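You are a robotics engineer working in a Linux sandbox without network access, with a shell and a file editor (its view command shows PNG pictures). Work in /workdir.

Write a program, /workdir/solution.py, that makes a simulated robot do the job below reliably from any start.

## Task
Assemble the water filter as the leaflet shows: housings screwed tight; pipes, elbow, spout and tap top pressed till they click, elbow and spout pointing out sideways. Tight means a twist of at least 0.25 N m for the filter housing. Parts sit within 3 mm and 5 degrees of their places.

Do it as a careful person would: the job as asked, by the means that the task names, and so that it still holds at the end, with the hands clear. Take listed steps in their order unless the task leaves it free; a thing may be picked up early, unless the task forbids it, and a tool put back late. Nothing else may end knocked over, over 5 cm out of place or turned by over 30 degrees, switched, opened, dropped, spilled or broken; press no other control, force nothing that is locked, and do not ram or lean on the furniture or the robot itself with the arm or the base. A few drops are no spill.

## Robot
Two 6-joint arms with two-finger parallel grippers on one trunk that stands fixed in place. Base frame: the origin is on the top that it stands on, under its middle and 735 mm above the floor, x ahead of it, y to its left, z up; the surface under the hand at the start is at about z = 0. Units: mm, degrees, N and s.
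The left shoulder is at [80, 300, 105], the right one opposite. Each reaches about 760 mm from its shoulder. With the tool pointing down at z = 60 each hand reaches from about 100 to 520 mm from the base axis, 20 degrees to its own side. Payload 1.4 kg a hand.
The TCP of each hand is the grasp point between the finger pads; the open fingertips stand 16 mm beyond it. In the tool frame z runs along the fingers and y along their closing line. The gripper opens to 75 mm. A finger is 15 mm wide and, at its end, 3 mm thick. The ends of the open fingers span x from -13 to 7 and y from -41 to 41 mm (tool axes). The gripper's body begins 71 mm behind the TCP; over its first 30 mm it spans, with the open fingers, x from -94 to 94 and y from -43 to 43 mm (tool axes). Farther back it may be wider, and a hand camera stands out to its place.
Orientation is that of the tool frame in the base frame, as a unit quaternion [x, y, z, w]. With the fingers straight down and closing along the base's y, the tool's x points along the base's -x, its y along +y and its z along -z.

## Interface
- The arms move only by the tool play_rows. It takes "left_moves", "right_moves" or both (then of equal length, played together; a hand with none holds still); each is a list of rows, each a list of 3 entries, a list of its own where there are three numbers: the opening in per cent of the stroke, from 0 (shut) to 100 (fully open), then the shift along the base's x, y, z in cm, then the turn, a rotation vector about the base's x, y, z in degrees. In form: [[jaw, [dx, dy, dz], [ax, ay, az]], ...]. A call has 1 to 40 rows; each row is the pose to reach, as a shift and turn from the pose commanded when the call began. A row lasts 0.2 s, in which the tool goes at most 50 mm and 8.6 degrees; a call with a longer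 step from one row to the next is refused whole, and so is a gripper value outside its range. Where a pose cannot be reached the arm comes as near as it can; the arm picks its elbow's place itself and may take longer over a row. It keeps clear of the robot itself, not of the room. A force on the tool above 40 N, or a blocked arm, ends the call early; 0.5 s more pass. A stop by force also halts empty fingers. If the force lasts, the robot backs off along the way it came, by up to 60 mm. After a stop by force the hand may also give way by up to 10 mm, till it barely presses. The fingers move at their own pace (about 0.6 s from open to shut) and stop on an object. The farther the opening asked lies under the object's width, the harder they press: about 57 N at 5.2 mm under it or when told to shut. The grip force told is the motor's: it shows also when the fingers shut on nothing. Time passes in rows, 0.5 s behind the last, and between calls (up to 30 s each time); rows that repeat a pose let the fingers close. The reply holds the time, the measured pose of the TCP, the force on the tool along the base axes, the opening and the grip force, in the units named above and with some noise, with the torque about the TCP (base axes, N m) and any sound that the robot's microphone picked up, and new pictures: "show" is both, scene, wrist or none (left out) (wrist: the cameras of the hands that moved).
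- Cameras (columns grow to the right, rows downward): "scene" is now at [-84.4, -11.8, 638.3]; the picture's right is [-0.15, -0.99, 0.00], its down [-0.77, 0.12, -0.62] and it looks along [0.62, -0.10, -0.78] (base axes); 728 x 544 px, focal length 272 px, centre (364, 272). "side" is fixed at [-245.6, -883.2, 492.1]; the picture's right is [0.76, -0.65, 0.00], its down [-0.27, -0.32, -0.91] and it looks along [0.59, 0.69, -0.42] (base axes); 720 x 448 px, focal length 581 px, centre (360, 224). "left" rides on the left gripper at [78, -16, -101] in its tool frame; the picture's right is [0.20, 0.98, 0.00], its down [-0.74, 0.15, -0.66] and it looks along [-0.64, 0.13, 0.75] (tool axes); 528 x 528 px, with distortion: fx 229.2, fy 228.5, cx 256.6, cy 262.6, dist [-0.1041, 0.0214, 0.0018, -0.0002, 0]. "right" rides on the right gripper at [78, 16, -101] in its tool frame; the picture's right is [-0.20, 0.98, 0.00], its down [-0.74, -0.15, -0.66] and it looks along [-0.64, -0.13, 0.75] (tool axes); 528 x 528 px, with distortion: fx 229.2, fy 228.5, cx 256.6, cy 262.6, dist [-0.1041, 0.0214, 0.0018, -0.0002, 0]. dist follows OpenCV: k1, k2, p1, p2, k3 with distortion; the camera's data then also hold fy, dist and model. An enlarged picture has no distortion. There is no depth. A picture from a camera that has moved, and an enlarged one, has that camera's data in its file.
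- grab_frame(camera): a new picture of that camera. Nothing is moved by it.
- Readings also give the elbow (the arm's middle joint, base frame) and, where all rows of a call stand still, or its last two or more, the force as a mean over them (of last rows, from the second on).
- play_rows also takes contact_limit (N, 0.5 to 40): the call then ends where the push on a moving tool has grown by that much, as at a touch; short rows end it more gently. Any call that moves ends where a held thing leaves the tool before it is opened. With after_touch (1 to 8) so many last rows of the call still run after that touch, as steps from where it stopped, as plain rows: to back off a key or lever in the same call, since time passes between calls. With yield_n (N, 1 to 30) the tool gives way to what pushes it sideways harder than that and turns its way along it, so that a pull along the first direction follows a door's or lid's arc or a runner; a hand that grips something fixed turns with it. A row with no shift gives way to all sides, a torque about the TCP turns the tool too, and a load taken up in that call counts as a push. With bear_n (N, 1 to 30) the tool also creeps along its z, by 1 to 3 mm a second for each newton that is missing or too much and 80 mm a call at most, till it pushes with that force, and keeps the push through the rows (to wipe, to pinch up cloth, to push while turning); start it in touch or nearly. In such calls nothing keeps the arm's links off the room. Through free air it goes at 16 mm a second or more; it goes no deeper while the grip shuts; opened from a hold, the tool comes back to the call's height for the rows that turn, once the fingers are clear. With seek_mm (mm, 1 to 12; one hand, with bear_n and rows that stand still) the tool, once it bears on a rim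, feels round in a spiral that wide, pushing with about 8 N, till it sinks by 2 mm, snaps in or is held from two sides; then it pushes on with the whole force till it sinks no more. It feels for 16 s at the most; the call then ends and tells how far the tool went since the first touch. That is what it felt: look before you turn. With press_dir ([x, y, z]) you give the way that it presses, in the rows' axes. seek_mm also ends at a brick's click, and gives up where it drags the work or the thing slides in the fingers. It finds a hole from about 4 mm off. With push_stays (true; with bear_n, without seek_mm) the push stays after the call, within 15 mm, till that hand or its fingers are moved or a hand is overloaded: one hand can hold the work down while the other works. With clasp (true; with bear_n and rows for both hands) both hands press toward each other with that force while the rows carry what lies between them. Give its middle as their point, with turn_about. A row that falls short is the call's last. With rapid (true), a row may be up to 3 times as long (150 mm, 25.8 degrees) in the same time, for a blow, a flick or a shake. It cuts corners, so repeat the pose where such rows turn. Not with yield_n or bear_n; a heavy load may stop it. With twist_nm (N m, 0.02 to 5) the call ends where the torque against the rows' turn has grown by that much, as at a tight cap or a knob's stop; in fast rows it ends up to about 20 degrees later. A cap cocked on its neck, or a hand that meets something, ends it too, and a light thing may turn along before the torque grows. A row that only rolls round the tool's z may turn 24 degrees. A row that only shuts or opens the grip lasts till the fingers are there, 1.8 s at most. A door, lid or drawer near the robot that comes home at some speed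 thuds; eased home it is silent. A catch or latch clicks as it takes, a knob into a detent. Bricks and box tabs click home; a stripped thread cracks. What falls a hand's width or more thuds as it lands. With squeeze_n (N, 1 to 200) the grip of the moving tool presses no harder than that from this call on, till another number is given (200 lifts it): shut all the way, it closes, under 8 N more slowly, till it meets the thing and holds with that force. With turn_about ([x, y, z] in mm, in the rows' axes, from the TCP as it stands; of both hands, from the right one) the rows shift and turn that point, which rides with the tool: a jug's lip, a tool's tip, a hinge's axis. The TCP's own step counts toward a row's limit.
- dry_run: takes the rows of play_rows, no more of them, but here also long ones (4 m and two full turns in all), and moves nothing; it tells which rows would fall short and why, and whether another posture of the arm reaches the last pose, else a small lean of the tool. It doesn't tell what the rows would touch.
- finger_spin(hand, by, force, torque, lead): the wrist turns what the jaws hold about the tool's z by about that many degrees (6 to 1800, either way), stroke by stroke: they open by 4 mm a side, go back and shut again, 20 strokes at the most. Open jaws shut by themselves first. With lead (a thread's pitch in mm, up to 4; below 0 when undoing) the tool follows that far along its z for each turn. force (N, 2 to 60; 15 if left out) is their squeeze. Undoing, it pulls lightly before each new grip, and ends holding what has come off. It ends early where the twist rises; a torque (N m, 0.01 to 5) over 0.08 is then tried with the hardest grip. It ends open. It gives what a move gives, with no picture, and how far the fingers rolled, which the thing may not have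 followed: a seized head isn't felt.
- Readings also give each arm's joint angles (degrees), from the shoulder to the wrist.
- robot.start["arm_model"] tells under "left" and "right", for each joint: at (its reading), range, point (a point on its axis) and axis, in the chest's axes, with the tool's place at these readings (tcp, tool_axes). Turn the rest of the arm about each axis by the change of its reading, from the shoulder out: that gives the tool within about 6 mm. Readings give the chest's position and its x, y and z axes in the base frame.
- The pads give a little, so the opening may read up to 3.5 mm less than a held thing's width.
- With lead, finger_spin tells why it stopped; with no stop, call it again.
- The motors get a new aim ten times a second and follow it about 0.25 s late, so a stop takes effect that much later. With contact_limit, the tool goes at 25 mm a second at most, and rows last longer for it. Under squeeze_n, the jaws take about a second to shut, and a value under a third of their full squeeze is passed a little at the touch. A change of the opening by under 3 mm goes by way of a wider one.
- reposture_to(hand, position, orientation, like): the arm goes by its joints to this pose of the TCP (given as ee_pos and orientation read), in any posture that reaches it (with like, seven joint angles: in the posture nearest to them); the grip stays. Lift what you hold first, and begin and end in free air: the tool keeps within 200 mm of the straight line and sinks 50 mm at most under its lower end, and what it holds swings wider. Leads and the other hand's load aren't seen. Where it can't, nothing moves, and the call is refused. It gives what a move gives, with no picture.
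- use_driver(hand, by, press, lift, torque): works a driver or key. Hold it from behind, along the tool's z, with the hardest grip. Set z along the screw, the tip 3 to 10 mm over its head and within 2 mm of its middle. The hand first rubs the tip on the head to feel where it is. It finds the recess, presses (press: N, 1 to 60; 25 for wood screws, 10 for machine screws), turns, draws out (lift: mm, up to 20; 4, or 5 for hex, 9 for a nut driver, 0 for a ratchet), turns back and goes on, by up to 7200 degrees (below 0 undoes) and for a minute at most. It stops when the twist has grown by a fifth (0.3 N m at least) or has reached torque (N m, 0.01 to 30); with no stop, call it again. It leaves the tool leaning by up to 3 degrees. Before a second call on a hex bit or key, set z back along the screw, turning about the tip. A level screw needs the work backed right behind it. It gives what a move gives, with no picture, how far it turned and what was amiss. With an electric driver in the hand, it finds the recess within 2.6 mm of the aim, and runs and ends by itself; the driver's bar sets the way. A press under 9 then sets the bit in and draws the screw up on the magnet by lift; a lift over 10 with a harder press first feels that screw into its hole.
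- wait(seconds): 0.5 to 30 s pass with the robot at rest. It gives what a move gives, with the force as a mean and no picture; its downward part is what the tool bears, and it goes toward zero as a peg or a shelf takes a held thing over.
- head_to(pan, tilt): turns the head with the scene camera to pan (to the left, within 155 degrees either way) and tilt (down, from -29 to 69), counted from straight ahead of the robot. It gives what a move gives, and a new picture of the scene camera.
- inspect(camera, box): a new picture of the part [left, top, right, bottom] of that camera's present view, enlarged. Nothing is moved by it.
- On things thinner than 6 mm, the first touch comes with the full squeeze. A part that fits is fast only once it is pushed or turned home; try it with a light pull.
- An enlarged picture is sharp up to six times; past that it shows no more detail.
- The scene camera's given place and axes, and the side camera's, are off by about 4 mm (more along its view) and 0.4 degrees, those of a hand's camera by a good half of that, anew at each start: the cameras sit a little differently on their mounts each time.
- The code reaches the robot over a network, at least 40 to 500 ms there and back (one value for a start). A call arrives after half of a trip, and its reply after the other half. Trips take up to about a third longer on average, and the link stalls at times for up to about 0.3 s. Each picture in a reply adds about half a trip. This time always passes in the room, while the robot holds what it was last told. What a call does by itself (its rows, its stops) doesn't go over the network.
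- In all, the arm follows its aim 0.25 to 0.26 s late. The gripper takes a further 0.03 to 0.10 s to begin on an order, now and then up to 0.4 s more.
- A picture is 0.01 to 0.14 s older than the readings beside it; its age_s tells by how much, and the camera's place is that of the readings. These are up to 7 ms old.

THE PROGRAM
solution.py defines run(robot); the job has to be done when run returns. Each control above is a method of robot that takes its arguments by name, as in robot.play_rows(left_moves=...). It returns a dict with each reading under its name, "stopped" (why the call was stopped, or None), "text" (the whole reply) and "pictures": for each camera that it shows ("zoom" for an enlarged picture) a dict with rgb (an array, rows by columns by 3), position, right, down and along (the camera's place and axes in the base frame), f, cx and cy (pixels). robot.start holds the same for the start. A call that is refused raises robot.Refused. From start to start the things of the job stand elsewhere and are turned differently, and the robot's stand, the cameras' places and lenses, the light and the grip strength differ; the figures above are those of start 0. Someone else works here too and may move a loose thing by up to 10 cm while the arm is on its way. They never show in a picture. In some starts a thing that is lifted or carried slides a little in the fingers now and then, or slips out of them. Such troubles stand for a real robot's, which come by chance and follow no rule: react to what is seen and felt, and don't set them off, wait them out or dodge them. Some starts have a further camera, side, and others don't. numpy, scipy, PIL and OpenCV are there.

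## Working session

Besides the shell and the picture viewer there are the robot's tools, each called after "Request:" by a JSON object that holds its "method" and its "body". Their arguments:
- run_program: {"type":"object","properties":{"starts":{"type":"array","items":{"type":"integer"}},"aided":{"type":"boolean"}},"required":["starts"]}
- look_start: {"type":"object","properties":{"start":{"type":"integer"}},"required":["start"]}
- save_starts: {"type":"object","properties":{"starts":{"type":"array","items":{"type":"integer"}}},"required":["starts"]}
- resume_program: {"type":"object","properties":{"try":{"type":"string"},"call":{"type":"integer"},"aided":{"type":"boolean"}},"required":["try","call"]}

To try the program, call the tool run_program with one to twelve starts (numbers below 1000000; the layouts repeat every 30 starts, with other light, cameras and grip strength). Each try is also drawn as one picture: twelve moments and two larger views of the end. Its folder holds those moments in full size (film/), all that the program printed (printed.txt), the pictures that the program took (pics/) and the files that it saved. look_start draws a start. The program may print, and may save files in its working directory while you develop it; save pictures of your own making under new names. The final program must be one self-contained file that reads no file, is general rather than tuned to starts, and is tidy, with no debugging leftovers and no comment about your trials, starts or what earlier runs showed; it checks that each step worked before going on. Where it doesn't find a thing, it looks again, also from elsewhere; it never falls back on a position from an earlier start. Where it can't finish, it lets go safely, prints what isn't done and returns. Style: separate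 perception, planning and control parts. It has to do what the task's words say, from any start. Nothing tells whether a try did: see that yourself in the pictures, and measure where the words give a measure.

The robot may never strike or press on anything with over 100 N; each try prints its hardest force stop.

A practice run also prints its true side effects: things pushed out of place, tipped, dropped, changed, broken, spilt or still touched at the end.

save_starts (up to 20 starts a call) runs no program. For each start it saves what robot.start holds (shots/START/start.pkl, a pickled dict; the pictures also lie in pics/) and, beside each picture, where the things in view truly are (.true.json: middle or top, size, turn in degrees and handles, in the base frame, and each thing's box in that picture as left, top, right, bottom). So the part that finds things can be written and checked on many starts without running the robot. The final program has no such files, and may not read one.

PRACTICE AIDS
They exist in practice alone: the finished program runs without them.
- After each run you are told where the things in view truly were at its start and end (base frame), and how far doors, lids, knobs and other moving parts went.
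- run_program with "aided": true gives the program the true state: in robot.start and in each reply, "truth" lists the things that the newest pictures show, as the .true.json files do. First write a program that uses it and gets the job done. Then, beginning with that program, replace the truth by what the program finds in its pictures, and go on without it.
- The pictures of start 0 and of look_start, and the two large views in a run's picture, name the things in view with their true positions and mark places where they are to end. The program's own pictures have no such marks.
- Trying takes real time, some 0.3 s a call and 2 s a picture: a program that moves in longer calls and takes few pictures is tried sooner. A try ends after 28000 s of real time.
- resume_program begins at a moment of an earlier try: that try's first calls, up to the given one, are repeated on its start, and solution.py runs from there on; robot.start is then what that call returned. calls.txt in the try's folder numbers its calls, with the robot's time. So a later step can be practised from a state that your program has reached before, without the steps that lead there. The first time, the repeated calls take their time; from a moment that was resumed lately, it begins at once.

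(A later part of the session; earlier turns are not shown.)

```bash
cd /workdir && cat src/s80_eyes.py
```

```text
from s70_arm import *  #DEV

# ======================================================================================
# PERCEPTION AT WORK: takes the pictures and keeps the world and the calibration up to date.
# ======================================================================================

# How far a part may lie from where it is thought to be in the fingers: along and about the tool's axes.
KNOWN_GRIP = ((0.6, 0.3, 0.6), (0.7, 1.5, 0.7))
FRESH_GRIP = ((2.0, 1.5, 2.0), (2.5, 4.0, 2.5))
SLIPPED_GRIP = ((5.0, 1.5, 5.0), (5.0, 8.0, 5.0))


def nudged_onto_edges(view, shape, T, screens, span):
    """A pose shifted across the line of sight, by up to span millimetres, to where its outline fits best."""
    middle = apply(T, shape.middle)
    while view.pixel_size(middle) < span / 22:
        view = view.halved()
    size = view.pixel_size(middle)
    steps = np.arange(-int(span / size) - 1, int(span / size) + 2)
    shifts = np.array(list(itertools.product(steps, steps)))
    scores = Outline(view, shape, T, screens).search(shifts, view.edge_maps(2)) - 0.05 * (norm(shifts) * size / span) ** 2
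    turning = view.T[:3, :3] @ np.cross(EZ, np.r_[shifts[scores.argmax()] / view.f, 0.0])
    return small_moves(np.r_[0, 0, 0, turning / DEG], view.eye) @ T


def slipped_poses(view, kind, frame, grip):
    """The likeliest poses of a part that has swung or slid between the pads."""
    view = view.halved()
    maps, shifts = view.edge_maps(2), np.array(list(itertools.product((-3, 0, 3), range(-6, 7, 3))))
    tried = []
    for swing, x, z in itertools.product(np.arange(-96, 97, 12) * DEG, (-9.0, 0.0, 9.0), (-9.0, 0.0, 9.0)):
        for spin in (0.0,) if kind.is_round else (-25 * DEG, 0.0, 25 * DEG):
            T = frame @ shift(x, 0.0, z + 8.0) @ turn(1, swing) @ shift(z=-8.0) @ grip @ turn(2, spin)
            outline = Outline(view, kind.shape, T, (), 7.0)
            tried.append((outline.search(shifts, maps).max() * min(1.0, outline.share / 0.4), T))
    tried.sort(key=lambda entry: -entry[0])
    return [nudged_onto_edges(view, kind.shape, T, (), 5.0) for _, T in tried[:4]]


class Eyes:
    def __init__(self, robot, arms, calibration):
        self.robot, self.arms, self.calibration = robot, arms, calibration
        self.world, self.white, self.head, self.correction = None, np.ones(3), None, np.eye(4)
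        self.lenses = {hand: View(robot.start["pictures"][hand]) for hand in HANDS}
        self.lens_mounts = {hand: inverse(pose_from_reading(robot.start, hand)) @ self.lenses[hand].told for hand in HANDS}

    def arm_screens(self, hands=HANDS):
        return [arm_solid(hand, self.arms[hand].q) for hand in hands]

    def finger_screens(self, arm):
        tool = arm.tool
        return [finger.moved(tool) for finger in finger_screens(round(arm.width))]

    def close_screens(self, arm):
        """An arm as it truly stands, with its fingers in detail."""
        kinematics = arm.kinematics()
        return [arm_solid(arm.hand, arm.q + kinematics.offsets).subset(slice(-1)).moved(kinematics.footing)] + self.finger_screens(arm)

    def scene_view(self, picture):
        view = View(picture, self.white)
        view.T, view.screens = self.correction @ view.told, self.arm_screens()
        return view

    def scene_zoom(self, corners):
        pixels = self.head.project(corners)
        low, high = pixels.min(0).clip(0, self.head.size - 40), pixels.max(0).clip(40, self.head.size)
        return self.scene_view(self.robot.inspect(camera="scene", box=[int(v) for v in (*low, *high)])["pictures"]["zoom"])

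    def scene_tiles(self, board):
        """Enlarged views that cover the table."""
        tile = np.array(list(itertools.product((-150, 150), (-185, 185), (0, 50))))
        return [self.scene_zoom(tile + (board[0, 3] + x, board[1, 3] + y, 0)) for y in (470, 157, -157, -470) for x in (-125, 130)]

    def first_survey(self, tilt):
        """Turns the head to the board for good, and measures the board; returns views of the table."""
        board = rough_board(View(self.robot.head_to(pan=0.0, tilt=tilt)["pictures"]["scene"]))
        picture = self.robot.head_to(pan=math.degrees(math.atan2(board[1, 3], 640.0)), tilt=tilt)["pictures"]["scene"]
        self.white = white_balance(View(picture), board)
        self.head = self.scene_view(picture)
        tiles = self.scene_tiles(board)
        board, self.correction = measure_board(tiles, board)
        for view in tiles + [self.head]:
            view.T = self.correction @ view.told
        self.world = World(board)
        return tiles

    def survey(self, tiles=None, on_base=False):
        """Looks the whole table over: finds the base, drops the parts that have gone, adds those that are missing."""
        world = self.world
        if tiles is None:
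            self.head = self.scene_view(self.robot.grab_frame(camera="scene")["pictures"]["scene"])
            tiles = self.scene_tiles(world.board)
        if world.base is None or quality([Outline(v, BASE, world.base, world.screens(base=False)) for v in tiles], 3.0)[0] < 0.4:
            base = find_base(self.head, tiles, world)
            if base is None:
                raise Trouble("the base is not to be seen")
            world.set_base(base)
            self.calibration.loosen_base(2.0, 0.4)
        for part in world.loose():
            views = best_views(tiles, part.middle, part.kind.shape.reach, 1)
            screens = world.screens([part])
            if views and part.doubt != UNCLEAR and Outline(views[0], part.kind.shape, part.T, screens).share > 0.5:
                T = nudged_onto_edges(views[0], part.kind.shape, part.T, screens, 4.0)
                if quality([Outline(views[0], part.kind.shape, T, screens)], 2.0)[0] < FAINT * part.kind.sure:
                    world.parts.remove(part)
        Finder(tiles, world).add_missing()
        if on_base:
            Finder(tiles, world, on_base).add_missing((world.base[:3, 3], 200.0))
        log("   tiles", [show("survey", v, [Outline(v, p.kind.shape, p.T, world.screens([p]), 6) for p in world.standing()]) for v in tiles][0])  #DEV
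        log("survey", [f"{p.kind.name[:4]}{p.middle.round().astype(int).tolist()}{getattr(p, 'share', 0):.2f}".replace(" ", "") for p in world.loose()], "missing", [k.name for k in missing_parts(world)])  #DEV

    def wrist_view(self, arm, point=None, radius=0.0):
        """A picture from the hand: all of it, or enlarged round a point."""
        hand, lens = arm.hand, self.lenses[arm.hand]
        if point is None:
            reply = self.robot.grab_frame(camera=hand)
        else:
            lens.T = arm.camera_frame @ self.lens_mounts[hand]
            half = np.clip(radius / lens.pixel_size(point), 70.0, lens.size.min() / 2 - 1)
            centre = lens.project(point).clip(half, lens.size - half)
            reply = self.robot.inspect(camera=hand, box=[int(v) for v in (*(centre - half), *(centre + half))])
        if hand + "_ee_pos" in reply:
            arm.note(reply)
        view = View(reply["pictures"][hand if point is None else "zoom"], self.white)
        self.calibration.move_on(hand, arm.q)
        self.place(view, arm)
        return view

    def place(self, view, arm):
        self.calibration.place_view(view, arm.hand, arm.posture)
        view.screens = self.finger_screens(arm) + self.arm_screens([other(arm.hand)])

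    def sight(self, arm, view, shape, T, screens, own_spread=None, start=None, least=0.35, size_error=0.0):
        """Fits a thing that is expected at T, and learns from it. Returns its pose, or None if it does not fit."""
        centred = pose(position=shape.middle)
        expected = T @ centred
        slopes, firmness = self.calibration.expect(arm.hand, arm.posture, expected[:3, 3], own_spread)
        doubt = math.sqrt(np.linalg.eigvalsh(np.linalg.inv(firmness)[:3, :3]).max())
        if start is None:
            start = nudged_onto_edges(view, shape, T, screens, np.clip(3.0 * doubt, 5.0, 45.0))
        outlines_at = lambda M: [Outline(view, shape, M @ inverse(centred), screens)]
        widths = (8.0, 5.0, 3.0, 2.0, 1.3, 1.0) if doubt > 4.0 else (4.0, 2.5, 1.5, 1.0)
        seen, gained = fit_pose(start @ centred, outlines_at, expected, firmness, widths,
                                depth_blur(view, expected[:3, 3], size_error))
        share, surprise = quality(outlines_at(seen))[0], difference(seen, expected)
        log("   sight", share, "chi", round(surprise @ firmness @ surprise), surprise[:3], surprise[3:] / DEG, show(f"sight {share:.2f}", view, outlines_at(seen)))  #DEV
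        if share < least or surprise @ firmness @ surprise > 60.0:
            return None
        before = view.T
        base_step = self.calibration.learn(slopes, firmness, surprise, gained)
        self.world.set_base(nudged(self.world.base @ pose(position=BASE.middle), base_step) @ pose(position=-BASE.middle))
        self.place(view, arm)
        return view.T @ inverse(before) @ seen @ inverse(centred)

    def sight_base(self, arm, view, more_screens=()):
        """Returns whether the base is seen, be it some way off where it was, as far as it is in view at all."""
        screens = self.world.screens(base=False) + list(more_screens)
        if Outline(view, BASE, self.world.base, screens).lengths().sum() < 60.0:
            return True
        if self.sight(arm, view, BASE, self.world.base, screens) is not None:
            return True
        covariance = self.calibration.covariance.copy()
        self.calibration.loosen_base((10.0, 10.0, 1.0), (0.5, 0.5, 3.0))
        if self.sight(arm, view, BASE, self.world.base, screens, least=0.5) is not None:
            return True
        self.calibration.covariance = covariance
        return False

    def sight_fixture(self, arm, view, on_base, more_screens=()):
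        """Returns whether the base is seen, or else the holders on the board."""
        if on_base:
            return self.sight_base(arm, view, more_screens)
        world = self.world
        screens = world.fixture_screens(on_base) + list(more_screens)
        seen = self.sight(arm, view, SOCKET_HOLDERS, world.board, screens, spread((2.5, 2.5, 1.0), (0.3, 0.3, 0.4)))
        world.holders = world.holders if seen is None else seen
        return seen is not None

    def sight_part(self, arm, part):
        """Looks at a loose part from close by. Returns how clearly it shows (1 and more is clear, 0 not at all),
        and its pose as the hand sees it; None if too much of it is hidden."""
        kind, world, socket = part.kind, self.world, self.world.socket_under(part)
        view = self.wrist_view(arm, part.middle, 1.15 * kind.shape.reach + (24.0 if socket is None else 55.0))
        on_base, screens = world.over_base(part.middle), world.screens([part])
        if Outline(view, kind.shape, part.T, screens).share < 0.4:
            log("   hidden", show("hidden", view, [Outline(view, kind.shape, part.T, screens)]))  #DEV
            return None
        if socket is not None:
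            local = inverse(world.fixture(on_base)) @ socket
            self.sight_fixture(arm, view, on_base)
            socket = world.fixture(on_base) @ local
        small = coarsened(view, 0.42)
        resting = Resting(small, kind, world, [part])
        if socket is None:
            T, share, evidence = resting.fit(nudged_onto_edges(small, kind.shape, part.T, screens, 12.0), 8.0, ((5.0, 3.0), (2.0, 1.0)))
        else:
            T, share, evidence = resting.socketed(socket, np.array([-15, 0, 15]))
        fits = Finder([small], world, on_base).candidates(kind, 2, (apply(part.T, search_shape(kind).middle), 22.0), [part])
        log("   look", "prior", share, evidence, [f[1:] for f in fits])  #DEV
        fits += [(T, share, evidence + 0.15 * abs(evidence) + 2.0)] * bool(share > FAINT * kind.sure)
        if not fits:
            log("   not there", resting.shows_colour(part.T), show("not there", view, [Outline(view, kind.shape, part.T, screens)]))  #DEV
            return 0.1 * resting.shows_colour(part.T), part.T
        T, share, _ = fit = max(fits, key=lambda fit: fit[2])
        if world.socket_under(Part(kind, T)) is None:
            T = self.refined(arm, view, kind, resting.levelled(fit)[0], screens)
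        else:  #DEV
            log("   socketed", show(f"socketed {share:.2f}", view, [Outline(view, kind.shape, T, screens)]))  #DEV
        return share / kind.sure, min(T @ kind.equals(SPINS * 3), key=lambda C: norm(difference(C, part.T)[3:]))

    def refined(self, arm, view, kind, T, screens):
        """A resting part's pose from the full picture; the level of the table tells about the arm too."""
        lowest = apply(T, kind.corners)[apply(T, kind.corners)[:, 2].argmin()]
        sunk = 0.7 if abs(lowest[2] - self.world.floor(lowest)) < 1.0 else 2.5
        tilt = 0.7 if sunk < 1.0 and kind.apart(kind.levelled(T), T)[1] < 1.0 * DEG else 5.0
        seen = self.sight(arm, view, kind.shape, T, screens, spread((8.0, 8.0, sunk), (tilt, tilt, 5.0)), T, FAINT * kind.sure,
                          0.025 if kind.colour == CHROME else 0.008)
        return T if seen is None else seen

    def sight_held(self, arm, view, kind, grip, looseness):
        """Fits the part in the fingers. grip: its pose in the camera's frame as last known.
        Returns the new one (the same while other things hide the part), or None if the part is not there."""
        shape, frame, screens = kind.shape, arm.camera_frame, self.world.screens()
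        pivot, T = inverse(grip) @ shift(z=8.0), frame @ grip
        outlines_at = lambda M: [Outline(view, shape, M @ inverse(pivot), screens)]
        if outlines_at(T @ pivot)[0].share < 0.4 * Outline(view, shape, T).share:
            return grip

        def fitted(start, expected, looseness, handicap):
            firmness = information(*looseness, frame[:3, :3])
            M = fit_pose(start @ pivot, outlines_at, expected @ pivot, firmness, (6.0, 4.0, 2.5, 1.5, 1.0))[0]
            return quality(outlines_at(M), max(1.5, 0.3 / view.pixel_size(M[:3, 3])))[0] - handicap, M @ inverse(pivot)

        fits = [fitted(start, T, looseness, 0.0) for start in (T, nudged_onto_edges(view, shape, T, (), 3.0 * max(looseness[0])))]
        if max(share for share, _ in fits) < 0.85 * kind.sure:
            fits += [fitted(start, T, SLIPPED_GRIP, 0.06) for start in (T, nudged_onto_edges(view, shape, T, (), 8.0))]
        if max(share for share, _ in fits) < 0.75 * kind.sure:
            fits += [fitted(start, start, SLIPPED_GRIP, 0.12) for start in slipped_poses(view, kind, frame, grip)]
        if len(fits) > 2: log("   slipped?", [f[0] for f in fits])  #DEV
        share, seen = max(fits, key=lambda fit: fit[0])
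        d = difference(inverse(frame) @ seen @ pivot, grip @ pivot); log("   held", share, d[:3], d[3:] / DEG, show(f"held {share:.2f}", view, [Outline(view, shape, seen, screens)]))  #DEV
        return inverse(frame) @ seen if share > 0.42 * kind.sure else None

    def align(self, view, on_base, point, more_screens):
        """Shifts a view till the base, or else the board's holders, appear round a point where they are thought to be.
        Returns whether they are seen."""
        shape, T = BASE if on_base else SOCKET_HOLDERS, self.world.fixture(on_base)
        screens, centre = self.world.fixture_screens(on_base) + list(more_screens), pose(position=point)
        outlines_at = lambda M: [Outline(view, shape, M @ inverse(centre) @ T, screens)]
        start = nudged_onto_edges(view, shape, T, screens, 14.0) @ inverse(T) @ centre
        seen = fit_pose(start, outlines_at, centre, information(6.0, 0.5), (5.0, 3.0, 2.0, 1.3, 1.0))[0]
        share, evidence = quality(outlines_at(seen))
        log("   aligned", share, evidence, difference(seen, centre)[:3], difference(seen, centre)[3:] / DEG)  #DEV
        view.T = centre @ inverse(seen) @ view.T
        return share > 0.42 and evidence > 12.0

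    def sight_held_twice(self, arm, views, kind, grip):
        """Fits the part in the fingers to the hand's own view and to one from another side.
        Returns its pose in the camera's frame, or None if the second view does not show it."""
        shape, frame, screens = kind.shape, arm.camera_frame, self.world.screens()
        T, pivot = frame @ grip, inverse(grip) @ shift(z=8.0)
        outlines_at = lambda M: [Outline(view, shape, M @ inverse(pivot), screens) for view in views]
        depth, firmness = unit(T[:3, 3] - views[0].eye), information((3.5, 1.5, 3.5), (3.0, 5.0, 3.0), frame[:3, :3])
        fits = [fit_pose(lifted(T, away * depth) @ pivot, outlines_at, T @ pivot, firmness, (4.0, 2.5, 1.5, 1.0, 1.0))[0]
                for away in (0.0, 2.0, -2.0, 4.5, -4.5)]
        seen = max(fits, key=lambda M: quality(outlines_at(M))[1])
        own, second = (quality([outline])[0] for outline in outlines_at(seen))
        N = seen @ inverse(pivot); d = difference(N, T); log("   TWICE", kind.name[:5], own, second, "along", d[:3] @ depth, self.world.base[:3, :3].T @ d[:3], self.world.base[:3, :3].T @ d[3:] / DEG, show(f"second {second:.2f}", views[1], [outlines_at(seen)[1], Outline(views[1], BASE, self.world.base, self.world.screens(base=False), 9)]))  #DEV
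        return inverse(frame) @ seen @ inverse(pivot) if min(own, second) > 0.62 * kind.sure else None

    def sight_near(self, view, part, shift_mm, turn_deg, start=None, screens=()):
        """Fits a part close to where it is thought to be. Returns the share of its outline seen, and its pose."""
        shape, screens = part.kind.shape, self.world.screens([part]) + list(screens)
        centred = pose(position=shape.middle)
        outlines_at = lambda M: [Outline(view, shape, M @ inverse(centred), screens)]
        M = fit_pose((part.T if start is None else start) @ centred, outlines_at, part.T @ centred,
                     information(shift_mm, turn_deg), (5.0, 3.0, 2.0, 1.3, 1.0))[0]
        return quality(outlines_at(M))[0], M @ inverse(centred)

    def turned_by(self, view, part):
        """By what angle a part that is fast in its socket points beside where it should; None if it is not seen."""
        share, T = max((self.sight_near(view, part, (0.5, 0.5, 0.8), (0.7, 0.7, 20.0), part.T @ turn(2, angle * DEG))
                        for angle in (0.0, -6.0, 6.0, -15.0, 15.0, -28.0, 28.0)), key=lambda fit: fit[0])
        outline = Outline(view, part.kind.shape, T, self.world.screens([part]))
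        log("  TURNED", part.kind.name, share, outline.share, difference(T, part.T)[2], difference(T, part.T)[5] / DEG, show("turned", view, [outline]))  #DEV
        return difference(T, part.T)[5] if share > 0.8 * part.kind.sure and outline.share > 0.6 else None

    def sits_well(self, arm, part):
        """Whether a part that has been let go is seen in its place, and the pose in which it is seen best, if any."""
        kind = part.kind
        view = self.wrist_view(arm, part.middle, max(kind.shape.reach + 15.0, 75.0))
        self.sight_base(arm, view)
        home_share, home = self.sight_near(view, part, (kind.play, kind.play, 0.6), (0.6, 0.6, 1.5))
        share, seen = max((self.sight_near(view, part, 4.0, 4.0, lifted(part.T, rise * EZ)) for rise in (0.0, 4.0, 9.0, kind.entry)),
                          key=lambda fit: fit[0])
        zs, zT = self.sight_near(view, part, (0.3, 0.3, 4.0), (0.3, 0.3, 3.0), seen)  #DEV
        off = lambda T: np.r_[self.world.base[:3, :3].T @ (apply(T, kind.shape.middle) - part.middle), kind.apart(T, part.T)[1] / DEG]  #DEV
        log("  SITS", kind.name[:5], home_share, off(home), "free", share, off(seen), "z", zs, off(zT)[2:], show("home", view, [Outline(view, kind.shape, home, self.world.screens([part]))]))  #DEV
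        distance, angle = kind.apart(home, part.T)
        well = home_share > max(0.6 * kind.sure, share - 0.08) and distance < 1.7 + 1.4 * kind.play and angle < 4.0 * DEG
        return well, seen if share > FAINT * kind.sure else None
```

```bash
cd /workdir; cat exp/why.py; cat exp/plan6.py; sed -n 1,140p src/s40_finding.py
```

```text
from ck import *
import glob
def at(run,step):
    for l in open(f'/workdir/runs/{run}/log.txt'):
        if l.startswith(f'STEP {step} '): call=l.split('[call ')[1].split()[0]
    job=load(f'{run}/ck/{call}.pkl')
    for a in job.arms.values(): a.q=PARKED
    return job
def full(o):
    while not o.checked.all(): o.check(np.zeros(len(o.grasps)),400)
    return np.nonzero(o.cost<NEVER)[0]
def tilts(o,ok):
    if not len(ok): return ''
    t=angle_between(o.tool(ok)[:,:3,2],-EZ)/DEG
    return f'tilt {t.min():.0f}..{t.max():.0f} mincost {o.cost[ok].min():.1f}'
if __name__=='__main__':
    job=at(sys.argv[1],int(sys.argv[2])); W=job.world; kind,place=STEPS[int(sys.argv[2])]
    print('base',W.base[:3,3],math.atan2(W.base[1,0],W.base[0,0])/DEG,'place',(W.base@place)[:3,3],'yb',W.board[1,3])
    for p in W.loose(kind):
        print('part',p.middle,'up',p.T[2,:3]); R=Router(W,job.arms,p,W.base@place); print(route(R))
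        for h in HANDS:
            for n,o in (('first',R.first[h]),('last',R.last[h])):
                ok=full(o); print('  ',h,n,len(o.cost),len(ok),tilts(o,ok))
"""closed-loop planning with Job.choose on synthetic layouts: plan6.py step first count"""
from plan2 import *
class H:
    def verify(s,*a): pass
    def examine(s,*a): pass
    def nearest_arm(s,*a): pass
class E: pass
def stub(W):
    job=Job.__new__(Job); job.arms={h:A(h) for h in HANDS}; job.hands=H(); job.eyes=E(); job.eyes.world=W; return job
J.log=lambda *a:None
def synth2(seed,step):
    rng=np.random.default_rng(seed); W=world(seed%10); yb=W.board[1,3]; W.parts=[]
    if seed%5>=3:
        W.base=None
        while True:
            B=shift(rng.uniform(245,545),yb+rng.uniform(-80,100),48.7)@turn(2,rng.uniform(0,2*math.pi) if rng.random()<.6 else rng.choice([0,math.pi])+rng.normal()*.2)
            P=apply(B,np.array(list(itertools.product(np.linspace(-165,165,12),np.linspace(-70,70,6),(-25,0)))))
            if W.obstacles().gaps(P).min()>4: break
        W.set_base(B)
    for k,pl in STEPS[:step]:
        p=Part(k,W.base@pl); p.place=pl; W.parts.append(p)
    for k,_ in STEPS[step:]:
        for _ in range(999):
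            left=k in (SEDIMENT,CARBON,RESIN,GUIDE,HOUSING)
            xy=np.array([rng.uniform(125,560),yb+(rng.uniform(-30,540) if left else rng.uniform(-540,30))])
            rests=k.rests[:2] if k in(ELBOW,HOUSING) else k.rests
            T=on_floor(W,k,turn(2,rng.uniform(0,6.28))@rests[rng.integers(len(rests))],xy)
            if free(W,k,T,gap=3.): W.parts.append(Part(k,T)); break
    return W,rng
def simulate(W,rng,step):
    job=stub(W); kind,place=STEPS[step]; d=''; last=None
    for n in range(10):
        try: p,goal,leg=job.choose(kind,W.base@place)
        except Trouble:
            p=W.loose(kind)[0]
            return False,d+(' Xroute' if any(Router(W,job.arms,p,W.base@place,slack=4.).can_take() for p in W.loose(kind)) else ' Xtake')+f' {p.middle.round()} up{p.T[2,:3].round(1)} yb{W.board[1,3]:.0f}'
        if last is not None and goal is not None and leg.cost>last.cost-2: W.shunned.append(last.target@last.T)
        tl=lambda T:angle_between((T@leg.T)[:3,2],-EZ)/DEG
        d+=f" {'B:'+p.kind.name[:4] if goal is None else ''}{leg.hand[0].upper()}{leg.cost:.0f}({tl(leg.source):.0f}>{tl(leg.target):.0f}{'S'*leg.seated}){'!'*int(leg.slack/2)}"
        if leg.final: return True,d
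        last=leg if goal is not None else None
        if leg.seated: p.T=leg.target@turn(2,rng.normal()*3*DEG*(p.kind is not PIPE)); p.T=W.settled(p)
        else:
            m=apply(leg.target,p.kind.shape.middle)
            p.T=on_floor(W,p.kind,turn(2,rng.normal()*3*DEG)@p.kind.levelled(leg.target),m[:2]+rng.normal(size=2)*2)
    return False,d+' Xloop'
if __name__=='__main__':
  first,count=map(int,sys.argv[2:4])
  for step in map(int,sys.argv[1].split(',')):
    bad=0; t0=time.time(); legs=[]; sl=0
    for seed in range(first,first+count):
        W,rng=synth2(seed,step); t1=time.time(); ok,d=simulate(W,rng,step); bad+=not ok; legs.append(d.count('(')); sl+='!' in d
        if not ok or legs[-1]>3 or len(sys.argv)>4: print(' ',seed,f"base {W.base[:2,3].round()} yaw {math.atan2(W.base[1,0],W.base[0,0])/DEG:.0f}",d,f'{time.time()-t1:.0f}s',flush=True)
    print(step,STEPS[step][0].name,'bad',bad,'of',count,'legs',np.bincount(legs),'slack',sl,f'{time.time()-t0:.0f}s',flush=True)
from s30_vision import *  #DEV

# ======================================================================================
# PERCEPTION, HIGH LEVEL: the model of the table, and finding things in pictures.
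# ======================================================================================

FAINT = 0.68
# How far a sighting is in doubt: clear, faint and not yet looked at from close by, or faint even from there.
CLEAR, UNCHECKED, UNCLEAR = range(3)


class Part:
    """One part: loose, held, or in a place on the base. T is its pose in the robot's frame.
    finished: nothing is left to do to it. wound: by how much it has been screwed on. misses: failed tries to take it."""

    def __init__(self, kind, T, doubt=CLEAR):
        self.kind, self.T, self.doubt, self.place, self.held = kind, T, doubt, None, False
        self.finished, self.wound, self.misses = False, 0.0, 0

    @property
    def middle(self):
        return apply(self.T, self.kind.shape.middle)

    def solid(self):
        return self.kind.body.moved(self.T)

    def screen(self):
        return self.kind.shape.opaque.moved(self.T)


class World:
    """What is known of the things on the table. holders: the pose of the board as a hand last saw its holders.
    refuted: (kind, point) of sightings that a close look did not bear out. shunned: tool poses that gave trouble."""

    def __init__(self, board):
        self.board, self.holders, self.base, self.parts = board, board, None, []
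        self.refuted, self.shunned = [], []
        self.fixed = [TABLE_BLOCK] + ROBOT_SOLIDS + [solid.moved(board) for solid in BOARD_SOLIDS]
        self.floors = [TABLE_BLOCK, self.fixed[1 + len(ROBOT_SOLIDS)]]
        self.fittings = ROBOT_SOLIDS + [solid.moved(board) for solid in BOARD_SOLIDS[1:-2]]

    def set_base(self, T):
        self.base = T
        for part in self.parts:
            if part.place is not None:
                part.T = T @ part.place

    def standing(self, without=()):
        return [part for part in self.parts if not part.held and part not in without]

    def loose(self, kind=None, doubt=UNCLEAR):
        return [part for part in self.standing() if part.place is None and kind in (None, part.kind) and part.doubt <= doubt]

    def refute(self, part):
        self.parts.remove(part)
        self.refuted.append((part.kind, part.middle))

    def touching(self, part):
        """The loose parts that lie against a part."""
        skin = apply(part.T, part.kind.hull)
        return [near for near in self.loose() if near is not part and near.solid().distance(skin).min() < 5.0]

    def base_solids(self):
        return [] if self.base is None else [BASE_BLOCK.moved(self.base), BASE.rods.moved(self.base)]

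    def obstacles(self, without=()):
        return Obstacles(self.fixed + self.base_solids() + [part.solid() for part in self.standing(without)])

    def screens(self, without=(), base=True):
        """The solids that can hide something."""
        solids = [part.screen() for part in self.standing(without)]
        return solids + self.fittings[-4:] + (self.base_solids() if base else [])

    def familiar(self, without=()):
        """The solids whose edges are accounted for."""
        return (self.fittings + [BOARD_RIM.moved(self.board), BASE_RIM.moved(self.base), BASE.rods.moved(self.base)]
                + [part.solid() for part in self.standing(without) if part.doubt == CLEAR])

    def floor(self, points):
        """The height of the table or of the board under points."""
        low, high = BOARD_BLOCK.bounds()
        local = points[..., :2] - self.board[:2, 3]
        return BOARD_TOP * ((local > low[:2]) & (local < high[:2])).all(-1)

    def over_base(self, points):
        return (np.abs(apply(inverse(self.base), points)[..., :2]) < BASE_BLOCK.bounds()[1][:2]).all(-1)

    def fixture(self, on_base):
        return self.base if on_base else self.holders

    def fixture_screens(self, on_base):
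        return self.screens(base=False) if on_base else [part.screen() for part in self.standing()] + self.base_solids()

    def sockets(self, kind):
        return ([self.base @ socket for socket in BASE_SOCKETS.get(kind, [])]
                + [self.holders @ socket for socket in BOARD_SOCKETS.get(kind, [])])

    def socket_under(self, part):
        """The pose of a loose part that stands in a socket, turned as it is; None if it does not."""
        for socket in self.sockets(part.kind):
            local = inverse(socket) @ part.T
            if norm(local[:3, 3] * (1.0, 1.0, 0.5)) < 7.0 and local[2, 2] > 0.9:
                return socket @ turn(2, math.atan2(local[1, 0] - local[0, 1], local[0, 0] + local[1, 1]))

    def intruders(self, kind, place):
        """The loose parts in the room that a part needs on its way down into a place."""
        column = np.concatenate([apply(lifted(place, rise * EZ), kind.hull) for rise in (0.0, kind.hover / 2, kind.hover)])
        return [part for part in self.loose() if part.solid().distance(column).min() < 1.0]

    def settled(self, part):
        """The pose in which a part comes to rest when it is let go in a socket or just over the table."""
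        socketed, T = self.socket_under(part), part.kind.levelled(part.T)
        if socketed is not None:
            return socketed
        return lifted(T, (self.floor(part.middle) - apply(T, part.kind.corners)[:, 2].min()) * EZ)

    def on_table(self, points):
        local = points[..., :2] - self.board[:2, 3]
        return (points[..., 0] > 20.0) & (local[..., 0] < 370.0) & (np.abs(local[..., 1]) < TABLE_HALF_WIDTH)


def from_above(view, height, low, high, step):
    """The colours of a level plane as a map (rows along x), and where on it each cell lies."""
    x, y = np.meshgrid(np.arange(low[0], high[0], step), np.arange(low[1], high[1], step), indexing="ij")
    cells = np.stack([x, y, np.full_like(x, height)], -1)
    return sample(view.colours(), view.project(cells)), cells


def rough_board(view):
    """The board is the tan rectangle on the grey table."""
    colours, cells = from_above(view, BOARD_TOP, (60, -1000), (700, 1000), 4.0)
    tan = np.log((colours[..., 0] + 5) / (colours[..., 2] + 5))
    tan = np.where(np.abs(tan) > 0.55, 0.0, tan).astype(np.float32)
    low, high = BOARD_BLOCK.bounds()
    rim, depth, width = 10, 70, round((high[1] - low[1]) / 4)
    pattern = np.full((rim + depth, width + 2 * rim), -1.0, np.float32)
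    pattern[rim:, rim:-rim] = 0.0
    pattern[rim:, rim:-rim] = -pattern.sum() / (depth * width)
    match = cv2.filter2D(tan, -1, pattern, anchor=(0, 0))[:-rim - depth, :-width - 2 * rim]
    row, column = np.unravel_index(match.argmax(), match.shape)
```

```bash
cd /workdir && cat exp/t2.py; ls exp runs | tr '\n' ' '
```

```text
import ctypes, fcntl, random, traceback
ctypes.CDLL('libc.so.6').mallopt(-3, 1 << 20)
_survey = Eyes.survey
def _locked(self, *a, **k):
    files = [open(f'/tmp/survey{i}.lock', 'w') for i in range(4)]
    for f in files:
        try: fcntl.flock(f, fcntl.LOCK_EX | fcntl.LOCK_NB); break
        except OSError: pass
    else: fcntl.flock(random.choice(files), fcntl.LOCK_EX)
    try: return _survey(self, *a, **k)
    finally: [f.close() for f in files]
Eyes.survey = _locked
def things(tap):
    t = tap.truth
    if t is None: return []
    if isinstance(t, dict): t = t.get('things', None) or sum([v['things'] if isinstance(v, dict) else v for v in t.values() if isinstance(v, (dict, list))], [])
    return [e for e in t if isinstance(e, dict) and 'centre' in e]
def verdict(job, tap):
    seen = {}
    for x in (-130, 0, 135):
        job.eyes.scene_zoom(apply(job.world.base, np.array(list(itertools.product((x - 45, x + 45), (-70, 60), (0, 110))))))
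        seen.update({(e['name'], tuple(e['centre'])): e for e in things(tap)})
    base = [e for e in seen.values() if e['name'] == 'filter base']
    if not base: return log('no truth', str(tap.truth)[:300])
    B = pose(position=base[0]['centre']) @ turn(2, base[0]['yaw'] * DEG)
    log('TRUTH base', base[0]['centre'], base[0]['yaw'], base[0]['tilt'], '|', ' | '.join(f"{e['name'].split()[-1][:5]} {apply(inverse(B), np.array(e['centre'])).round().astype(int).tolist()} y{wrap((e['yaw'] - base[0]['yaw']) * DEG) / DEG:.0f} t{e['tilt']}" for e in sorted(seen.values(), key=lambda e: e['name']) if e is not base[0]))
def run(robot):
    tap = Tap(robot); job = Job(tap); job.begin(52.0)
    steps(job, tap, ORDER)
def steps(job, tap, order):
    failed, t0 = [], tap.time
    for k in order:
        kind, place = STEPS[k]
        log("STEP", k, kind.name, now()); checkpoint(job, globals())
        tap.deadline = min(tap.time + (520 if kind in (HOUSING, ELBOW, SPOUT) or k == 0 else 300), t0 + 2500)
        try: done = job.fit(kind, place)
        except TimeoutError: done = False
        except Exception: done = False; log(traceback.format_exc())
        if not done:
            failed.append(k); log("FAILED", k); tap.deadline = tap.time + 90
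            try: job.leave()
            except Exception: log(traceback.format_exc()); break
            if len(failed) > 2 or tap.time > t0 + 2500: break
    tap.deadline = 1e9
    job.leave(); verdict(job, tap)
    log("END", now()); print('failed', failed, 'last', k)
ORDER=range(18)
exp: __pycache__ basefit.pkl basefit.py basefit2.py basefit3.py ck.py dev.py dim2.py dim3.py dim4.py dim5.py dim6.py dims.py e1.py e2.py e3.py e4.py ed.py fix1.py fix2.py fix3.py fix4.py grip1.py kin0.py kin2.py kin3.py kinfit.py lint.py meas.py near.py partfit.py plan1.py plan2.py plan3.py plan4.py plan5.py plan6.py probe.py probe2.py probe3.py probe_an.py probe_an2.py probe_an3.py q1.py q2.py r1.py r2.py rest1.py sl.sh st1.py st2.py st3.py surv.py surv2.py t1.py t2.py t3.py t4.py t5.py t_.py top.py w3.py why.py why2.py world0.pkl world1.pkl world2.pkl world3.pkl world4.pkl world5.pkl world6.pkl world7.pkl world8.pkl world9.pkl  runs: 002_start1 003_start1 004_start1 004_start14 004_start8 005_start1 005_start16 005_start19 006_start1 007_start1 008_start0 008_start1 008_start2 008_start3 008_start4 008_start5 008_start6 008_start7 008_start8 008_start9 009_start9 010_start2 010_start4 010_start7 011_start1 012_start2 012_start9 013_start2 013_start9 014_start0 014_start1 014_start2 014_start9 015_start0 015_start1 015_start15 015_start17 015_start2 015_start3 015_start4 015_start5 015_start6 015_start7 015_start8 015_start9 016_start1 016_start10 016_start14 016_start15 016_start17 016_start2 016_start6 016_start7 017_start7 018_start10 018_start14 019_start1 019_start10 019_start11 019_start12 019_start13 019_start14 019_start15 019_start16 019_start17 019_start18 019_start19 019_start4 
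```

```bash
cd /workdir && grep -n "SPOUT_STEM" src/*.py; sed -n '/^def tint_likeness/,/^def quality/p' src/s30_vision.py; grep -h -E "wound" runs/019_start15/log.txt | awk '$3=="True"' | head -12;  grep -h -E "wound" runs/019_*/log.txt | awk '$3=="True"{printf "%s ", int($2)}'
```

```text
src/s25_catalogue.py:112:SPOUT_STEM = Shape(spout_solids()[:4])
src/s40_finding.py:226:    return SPOUT_STEM if kind is SPOUT else kind.shape
def tint_likeness(colours, tint):
    """How well white-balanced colours (..., 3) suit a tint, from 0 to 1."""
    r, g, b = (colours[..., k] + 4.0 for k in range(3))
    if tint == RED:
        return ramp(r / np.maximum(g, b), 1.45, 2.0) * ramp(g / b, 1.75, 1.4)
    if tint == GREEN:
        return ramp(g / np.maximum(r, b), 1.15, 1.45)
    if tint == BLUE:
        return ramp(b / r, 1.35, 1.9) * ramp(b / g, 1.1, 1.3)
    if tint == ORANGE:
        return ramp(r / g, 1.35, 1.6) * ramp(g / b, 1.4, 1.8)
    if tint in (ANY, CHROME):
        return np.ones_like(r)
    neutral = ramp(r / b, 1.42, 1.22) * ramp(b / r, 1.6, 1.3) * ramp(g / np.maximum(r, b), 1.25, 1.1)
    if tint == WHITE:
        return neutral * ramp(g, 35.0, 70.0)
    if tint == BLACK:
        return neutral * ramp(g, 95.0, 60.0)
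    return neutral


def sample(image, pixels):
    pixels = pixels.astype(np.float32)
    return cv2.remap(image, pixels[..., 0], pixels[..., 1], cv2.INTER_LINEAR, borderMode=cv2.BORDER_REPLICATE)


class Outline:
    """The visible edge points of a shape in a view; with screens None, also those hidden or out of the picture."""

    def __init__(self, view, shape, T, screens=(), spacing=5.0):
        size = view.pixel_size(apply(T, shape.middle))
        step = 2.0 ** (round(2 * math.log2(np.clip(spacing * size, 0.7, 8.0))) / 2)
        local, tangents, outward, tints, bounds = shape.outline(apply(inverse(T), view.eye), step)
        points, R = apply(T, local), T[:3, :3]
        around = view.project(points[:, None] + 0.1 * np.r_[np.zeros((1, 3)), np.eye(3)])
        pixels, slopes = around[:, 0], (around[:, 1:] - around[:, :1]) / 0.1
        along = np.einsum("nk,nkj->nj", tangents @ R.T, slopes)
        normals = unit(np.c_[along[:, 1], -along[:, 0]])
        pull = np.einsum("nkj,nj->nk", slopes, normals)
        flip = np.where(np.sum(pull * (outward @ R.T), 1) < 0, -1.0, 1.0)[:, None]
        weights = np.clip(norm(along) * size, 0.15, 1.0)
        keep = (points - view.eye) @ view.T[:3, 2] > 10.0
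        if screens is not None:
            keep &= view.inside(pixels)
            keep[keep] = ~view.hidden(points[keep] + 1.5 * unit(view.eye - points[keep]), screens)
        self.view, self.size, self.step = view, size, step
        self.share = weights[keep].sum() / max(weights.sum(), 1e-6)
        self.local, self.points, self.pixels = local[keep], points[keep], pixels[keep]
        self.normals, self.pull = (normals * flip)[keep], (pull * flip)[keep]
        shaded = (tints == WHITE) & (norm(points - view.eye) < 140.0)
        self.tints, self.bounds, self.weights = np.where(shaded, NEUTRAL, tints)[keep], bounds[keep], weights[keep]

    def __len__(self):
        return len(self.pixels)

    def edges(self, span):
        """Edge crests along each normal within span pixels: offsets and how far they can be trusted."""
        shiny = (self.tints == CHROME) & self.bounds
        beyond = 3 + round(2.5 / self.size) if shiny.any() else 0
        steps, count = np.arange(-span - 1, span + 2 + beyond), 2 * span + 1
        pixels = self.pixels[:, None] + steps[:, None] * self.normals[:, None]
        gx, gy = (sample(g, pixels) for g in self.view.gradients())
        nx, ny = (self.normals[:, k, None, None].astype(np.float32) for k in (0, 1))
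        across, along = norm(gx * nx + gy * ny), norm(gx * ny - gy * nx)
        before, here, after = (across[:, k:k + count] for k in range(3))
        crest = (here > before) & (here >= after)
        offsets = steps[1:count + 1] + crest * (after - before) / np.maximum(2 * (2 * here - before - after), 1e-9)
        trust = crest * saturate(here) * ramp(along[:, 1:count + 1] / (here + 1e-9), 0.9, 0.4)
        if beyond:
            # Chrome is full of mirrored edges: its true border has a calm background beside it.
            unrest = np.max([across[shiny, k:k + count] for k in range(4, beyond + 3)], 0)
            trust[shiny] *= 0.15 + 0.85 * ramp(unrest / (here[shiny] + 0.01), 1.1, 0.45)
        tints = set(self.tints.tolist()) - {ANY, CHROME}
        if tints:
            colours = sample(self.view.colours(), pixels[:, 1:count + 1] - 2.0 * self.normals[:, None])
            for tint in tints:
                rows = self.tints == tint
                trust[rows] *= 0.15 + 0.85 * tint_likeness(colours[rows], tint)
        return offsets, trust

    def support(self, slack=1.5):
        """For each point, how well an edge of the picture runs through it."""
        if not len(self):
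            return np.zeros(0)
        offsets, trust = self.edges(int(2 * slack) + 1)
        return (trust * np.exp(-0.5 * (offsets / slack) ** 2)).max(1)

    def lengths(self):
        """The length (mm) that each point stands for; inner edges count for less."""
        return self.weights * np.where(self.bounds, 1.0, 0.6) * self.step

    def rate(self, support):
        """From the support of each point (..., n) to a share. The weakest third of the outline, by place
        or by direction, counts extra, so that a mere pair of straight lines does not pass for a part."""
        lengths, offsets = self.lengths(), self.pixels - self.pixels.mean(0)
        axis = np.linalg.eigh(offsets.T @ offsets)[1][:, 1]
        along = offsets @ axis
        place = np.minimum(3 * (along - along.min()) / (np.ptp(along) + 1e-6), 2).astype(int)
        way = np.round(np.arctan2(self.normals @ axis, self.normals @ (-axis[1], axis[0])) / math.pi * 3).astype(int) % 3
        groups = np.c_[np.ones(len(self)), np.eye(3)[place], np.eye(3)[way]] * lengths[:, None]
        groups = groups[:, groups.sum(0) > 0.07 * lengths.sum()]
        shares = support @ (groups / (groups.sum(0) + 0.5)).astype(np.float32)
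        return (0.6 * shares[..., 0] + 0.4 * shares.min(-1)) * lengths.sum() / (lengths.sum() + 8.0)

    def tally(self, slack=1.5):
        """The length (mm) of the outline that lies on edges, and its whole visible length."""
        if len(self) < 4:
            return np.zeros(2)
        return np.array([self.rate(self.support(slack)), 1.0]) * self.lengths().sum()

    def search(self, shifts, maps):
        """The score on a view's edge maps for each shift (pixels) of the whole outline."""
        if len(self) < 4:
            return np.zeros(len(shifts))
        bins = np.round(np.arctan2(self.normals[:, 1], self.normals[:, 0]) / math.pi * BINS).astype(np.int32) % BINS
        width, height = self.view.size
        x, y = (np.round(self.pixels[:, k]).astype(np.int32) + np.round(shifts[:, k, None]).astype(np.int32)
                for k in (0, 1))
        found = maps.reshape(-1)[(bins * height + y.clip(0, height - 1)) * width + x.clip(0, width - 1)]
        found[(x < 0) | (x >= width) | (y < 0) | (y >= height)] = 60
        return self.rate(found) / 255


def information(shift_mm, turn_deg, axes=np.eye(3)):
    """Inverse covariance of a pose step from standard deviations along and about the given axes."""
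    out = np.zeros((6, 6))
    out[:3, :3] = axes @ np.diag(np.broadcast_to(shift_mm, 3).astype(float) ** -2) @ axes.T
    out[3:, 3:] = axes @ np.diag((np.broadcast_to(turn_deg, 3) * DEG) ** -2) @ axes.T
    return out


def depth_blur(view, point, share):
    """The covariance of an error in the distance of a point, as a share of it, which a picture cannot reveal."""
    error = np.r_[share * (point - view.eye), 0.0, 0.0, 0.0]
    return np.outer(error, error)


def fit_pose(T, outlines_at, expected, firmness, widths=(6.0, 3.0, 1.5, 1.0), blur=np.zeros((6, 6))):
    """Moves the pose T till the outlines that it gives lie on edges, held toward the expected pose.
    Returns the pose and the information that the pictures gave, which is limited by the covariance blur."""
    gained = np.zeros((6, 6))
    for width in widths:
        terms = []
        for outline in outlines_at(T):
            if len(outline) > 3:
                slopes = np.c_[outline.pull, np.cross(outline.points - T[:3, 3], outline.pull)]
                terms.append((slopes, outline.weights) + outline.edges(int(2.5 * width) + 2))
        if not terms:
            break
        slopes, weights, offsets, trust = (np.concatenate(v) for v in zip(*terms))
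        rows, columns = np.nonzero(trust > 0.02)
        offsets, trust = offsets[rows, columns], trust[rows, columns]
        step, away = np.zeros(6), difference(T, expected)
        for sigma in width * np.array([1.0, 1.0, 0.8, 0.8, 0.65, 0.65]):
            belief = trust * np.exp(-0.5 * ((offsets - (slopes @ step)[rows]) / sigma) ** 2)
            total = np.bincount(rows, belief, len(slopes))
            aim = np.bincount(rows, belief * offsets, len(slopes)) / (total + 1e-9)
            weighted = slopes.T * (weights * total / (total + 0.15) / (2.0 * sigma) ** 2)
            weighted = np.linalg.solve(np.eye(6) + weighted @ slopes @ blur, weighted)
            gained = weighted @ slopes
            step = np.linalg.solve(gained + firmness, weighted @ aim - firmness @ away)
        T = nudged(T, step)
    return T, gained
  wound 105.28 True axis [0.79 -0.07 0.00] [call 645 t 1442 cpu 152 mem 328]
  wound 421.25 True axis [1.21 -0.06 0.01] [call 700 t 1556 cpu 154 mem 328]
  wound 565.69 True axis [1.58 -0.29 0.01] [call 739 t 1630 cpu 155 mem 328]
  wound 710.44 True axis [1.03 -0.26 0.00] [call 778 t 1704 cpu 157 mem 328]
  wound 1081.95 True axis [0.15 -1.38 0.01] [call 1202 t 2490 cpu 200 mem 328]
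1089 1087 1086 1087 1086 1087 1087 1084 1082 1087 1089 1080 1085 1083 1084 1084 1089 1080 105 421 565 710 1081 1088 1088 1087 1091 1089 1089 1086 1083 1081 1086 1082 1087 1090 1086 43 84 88 93 96 
```

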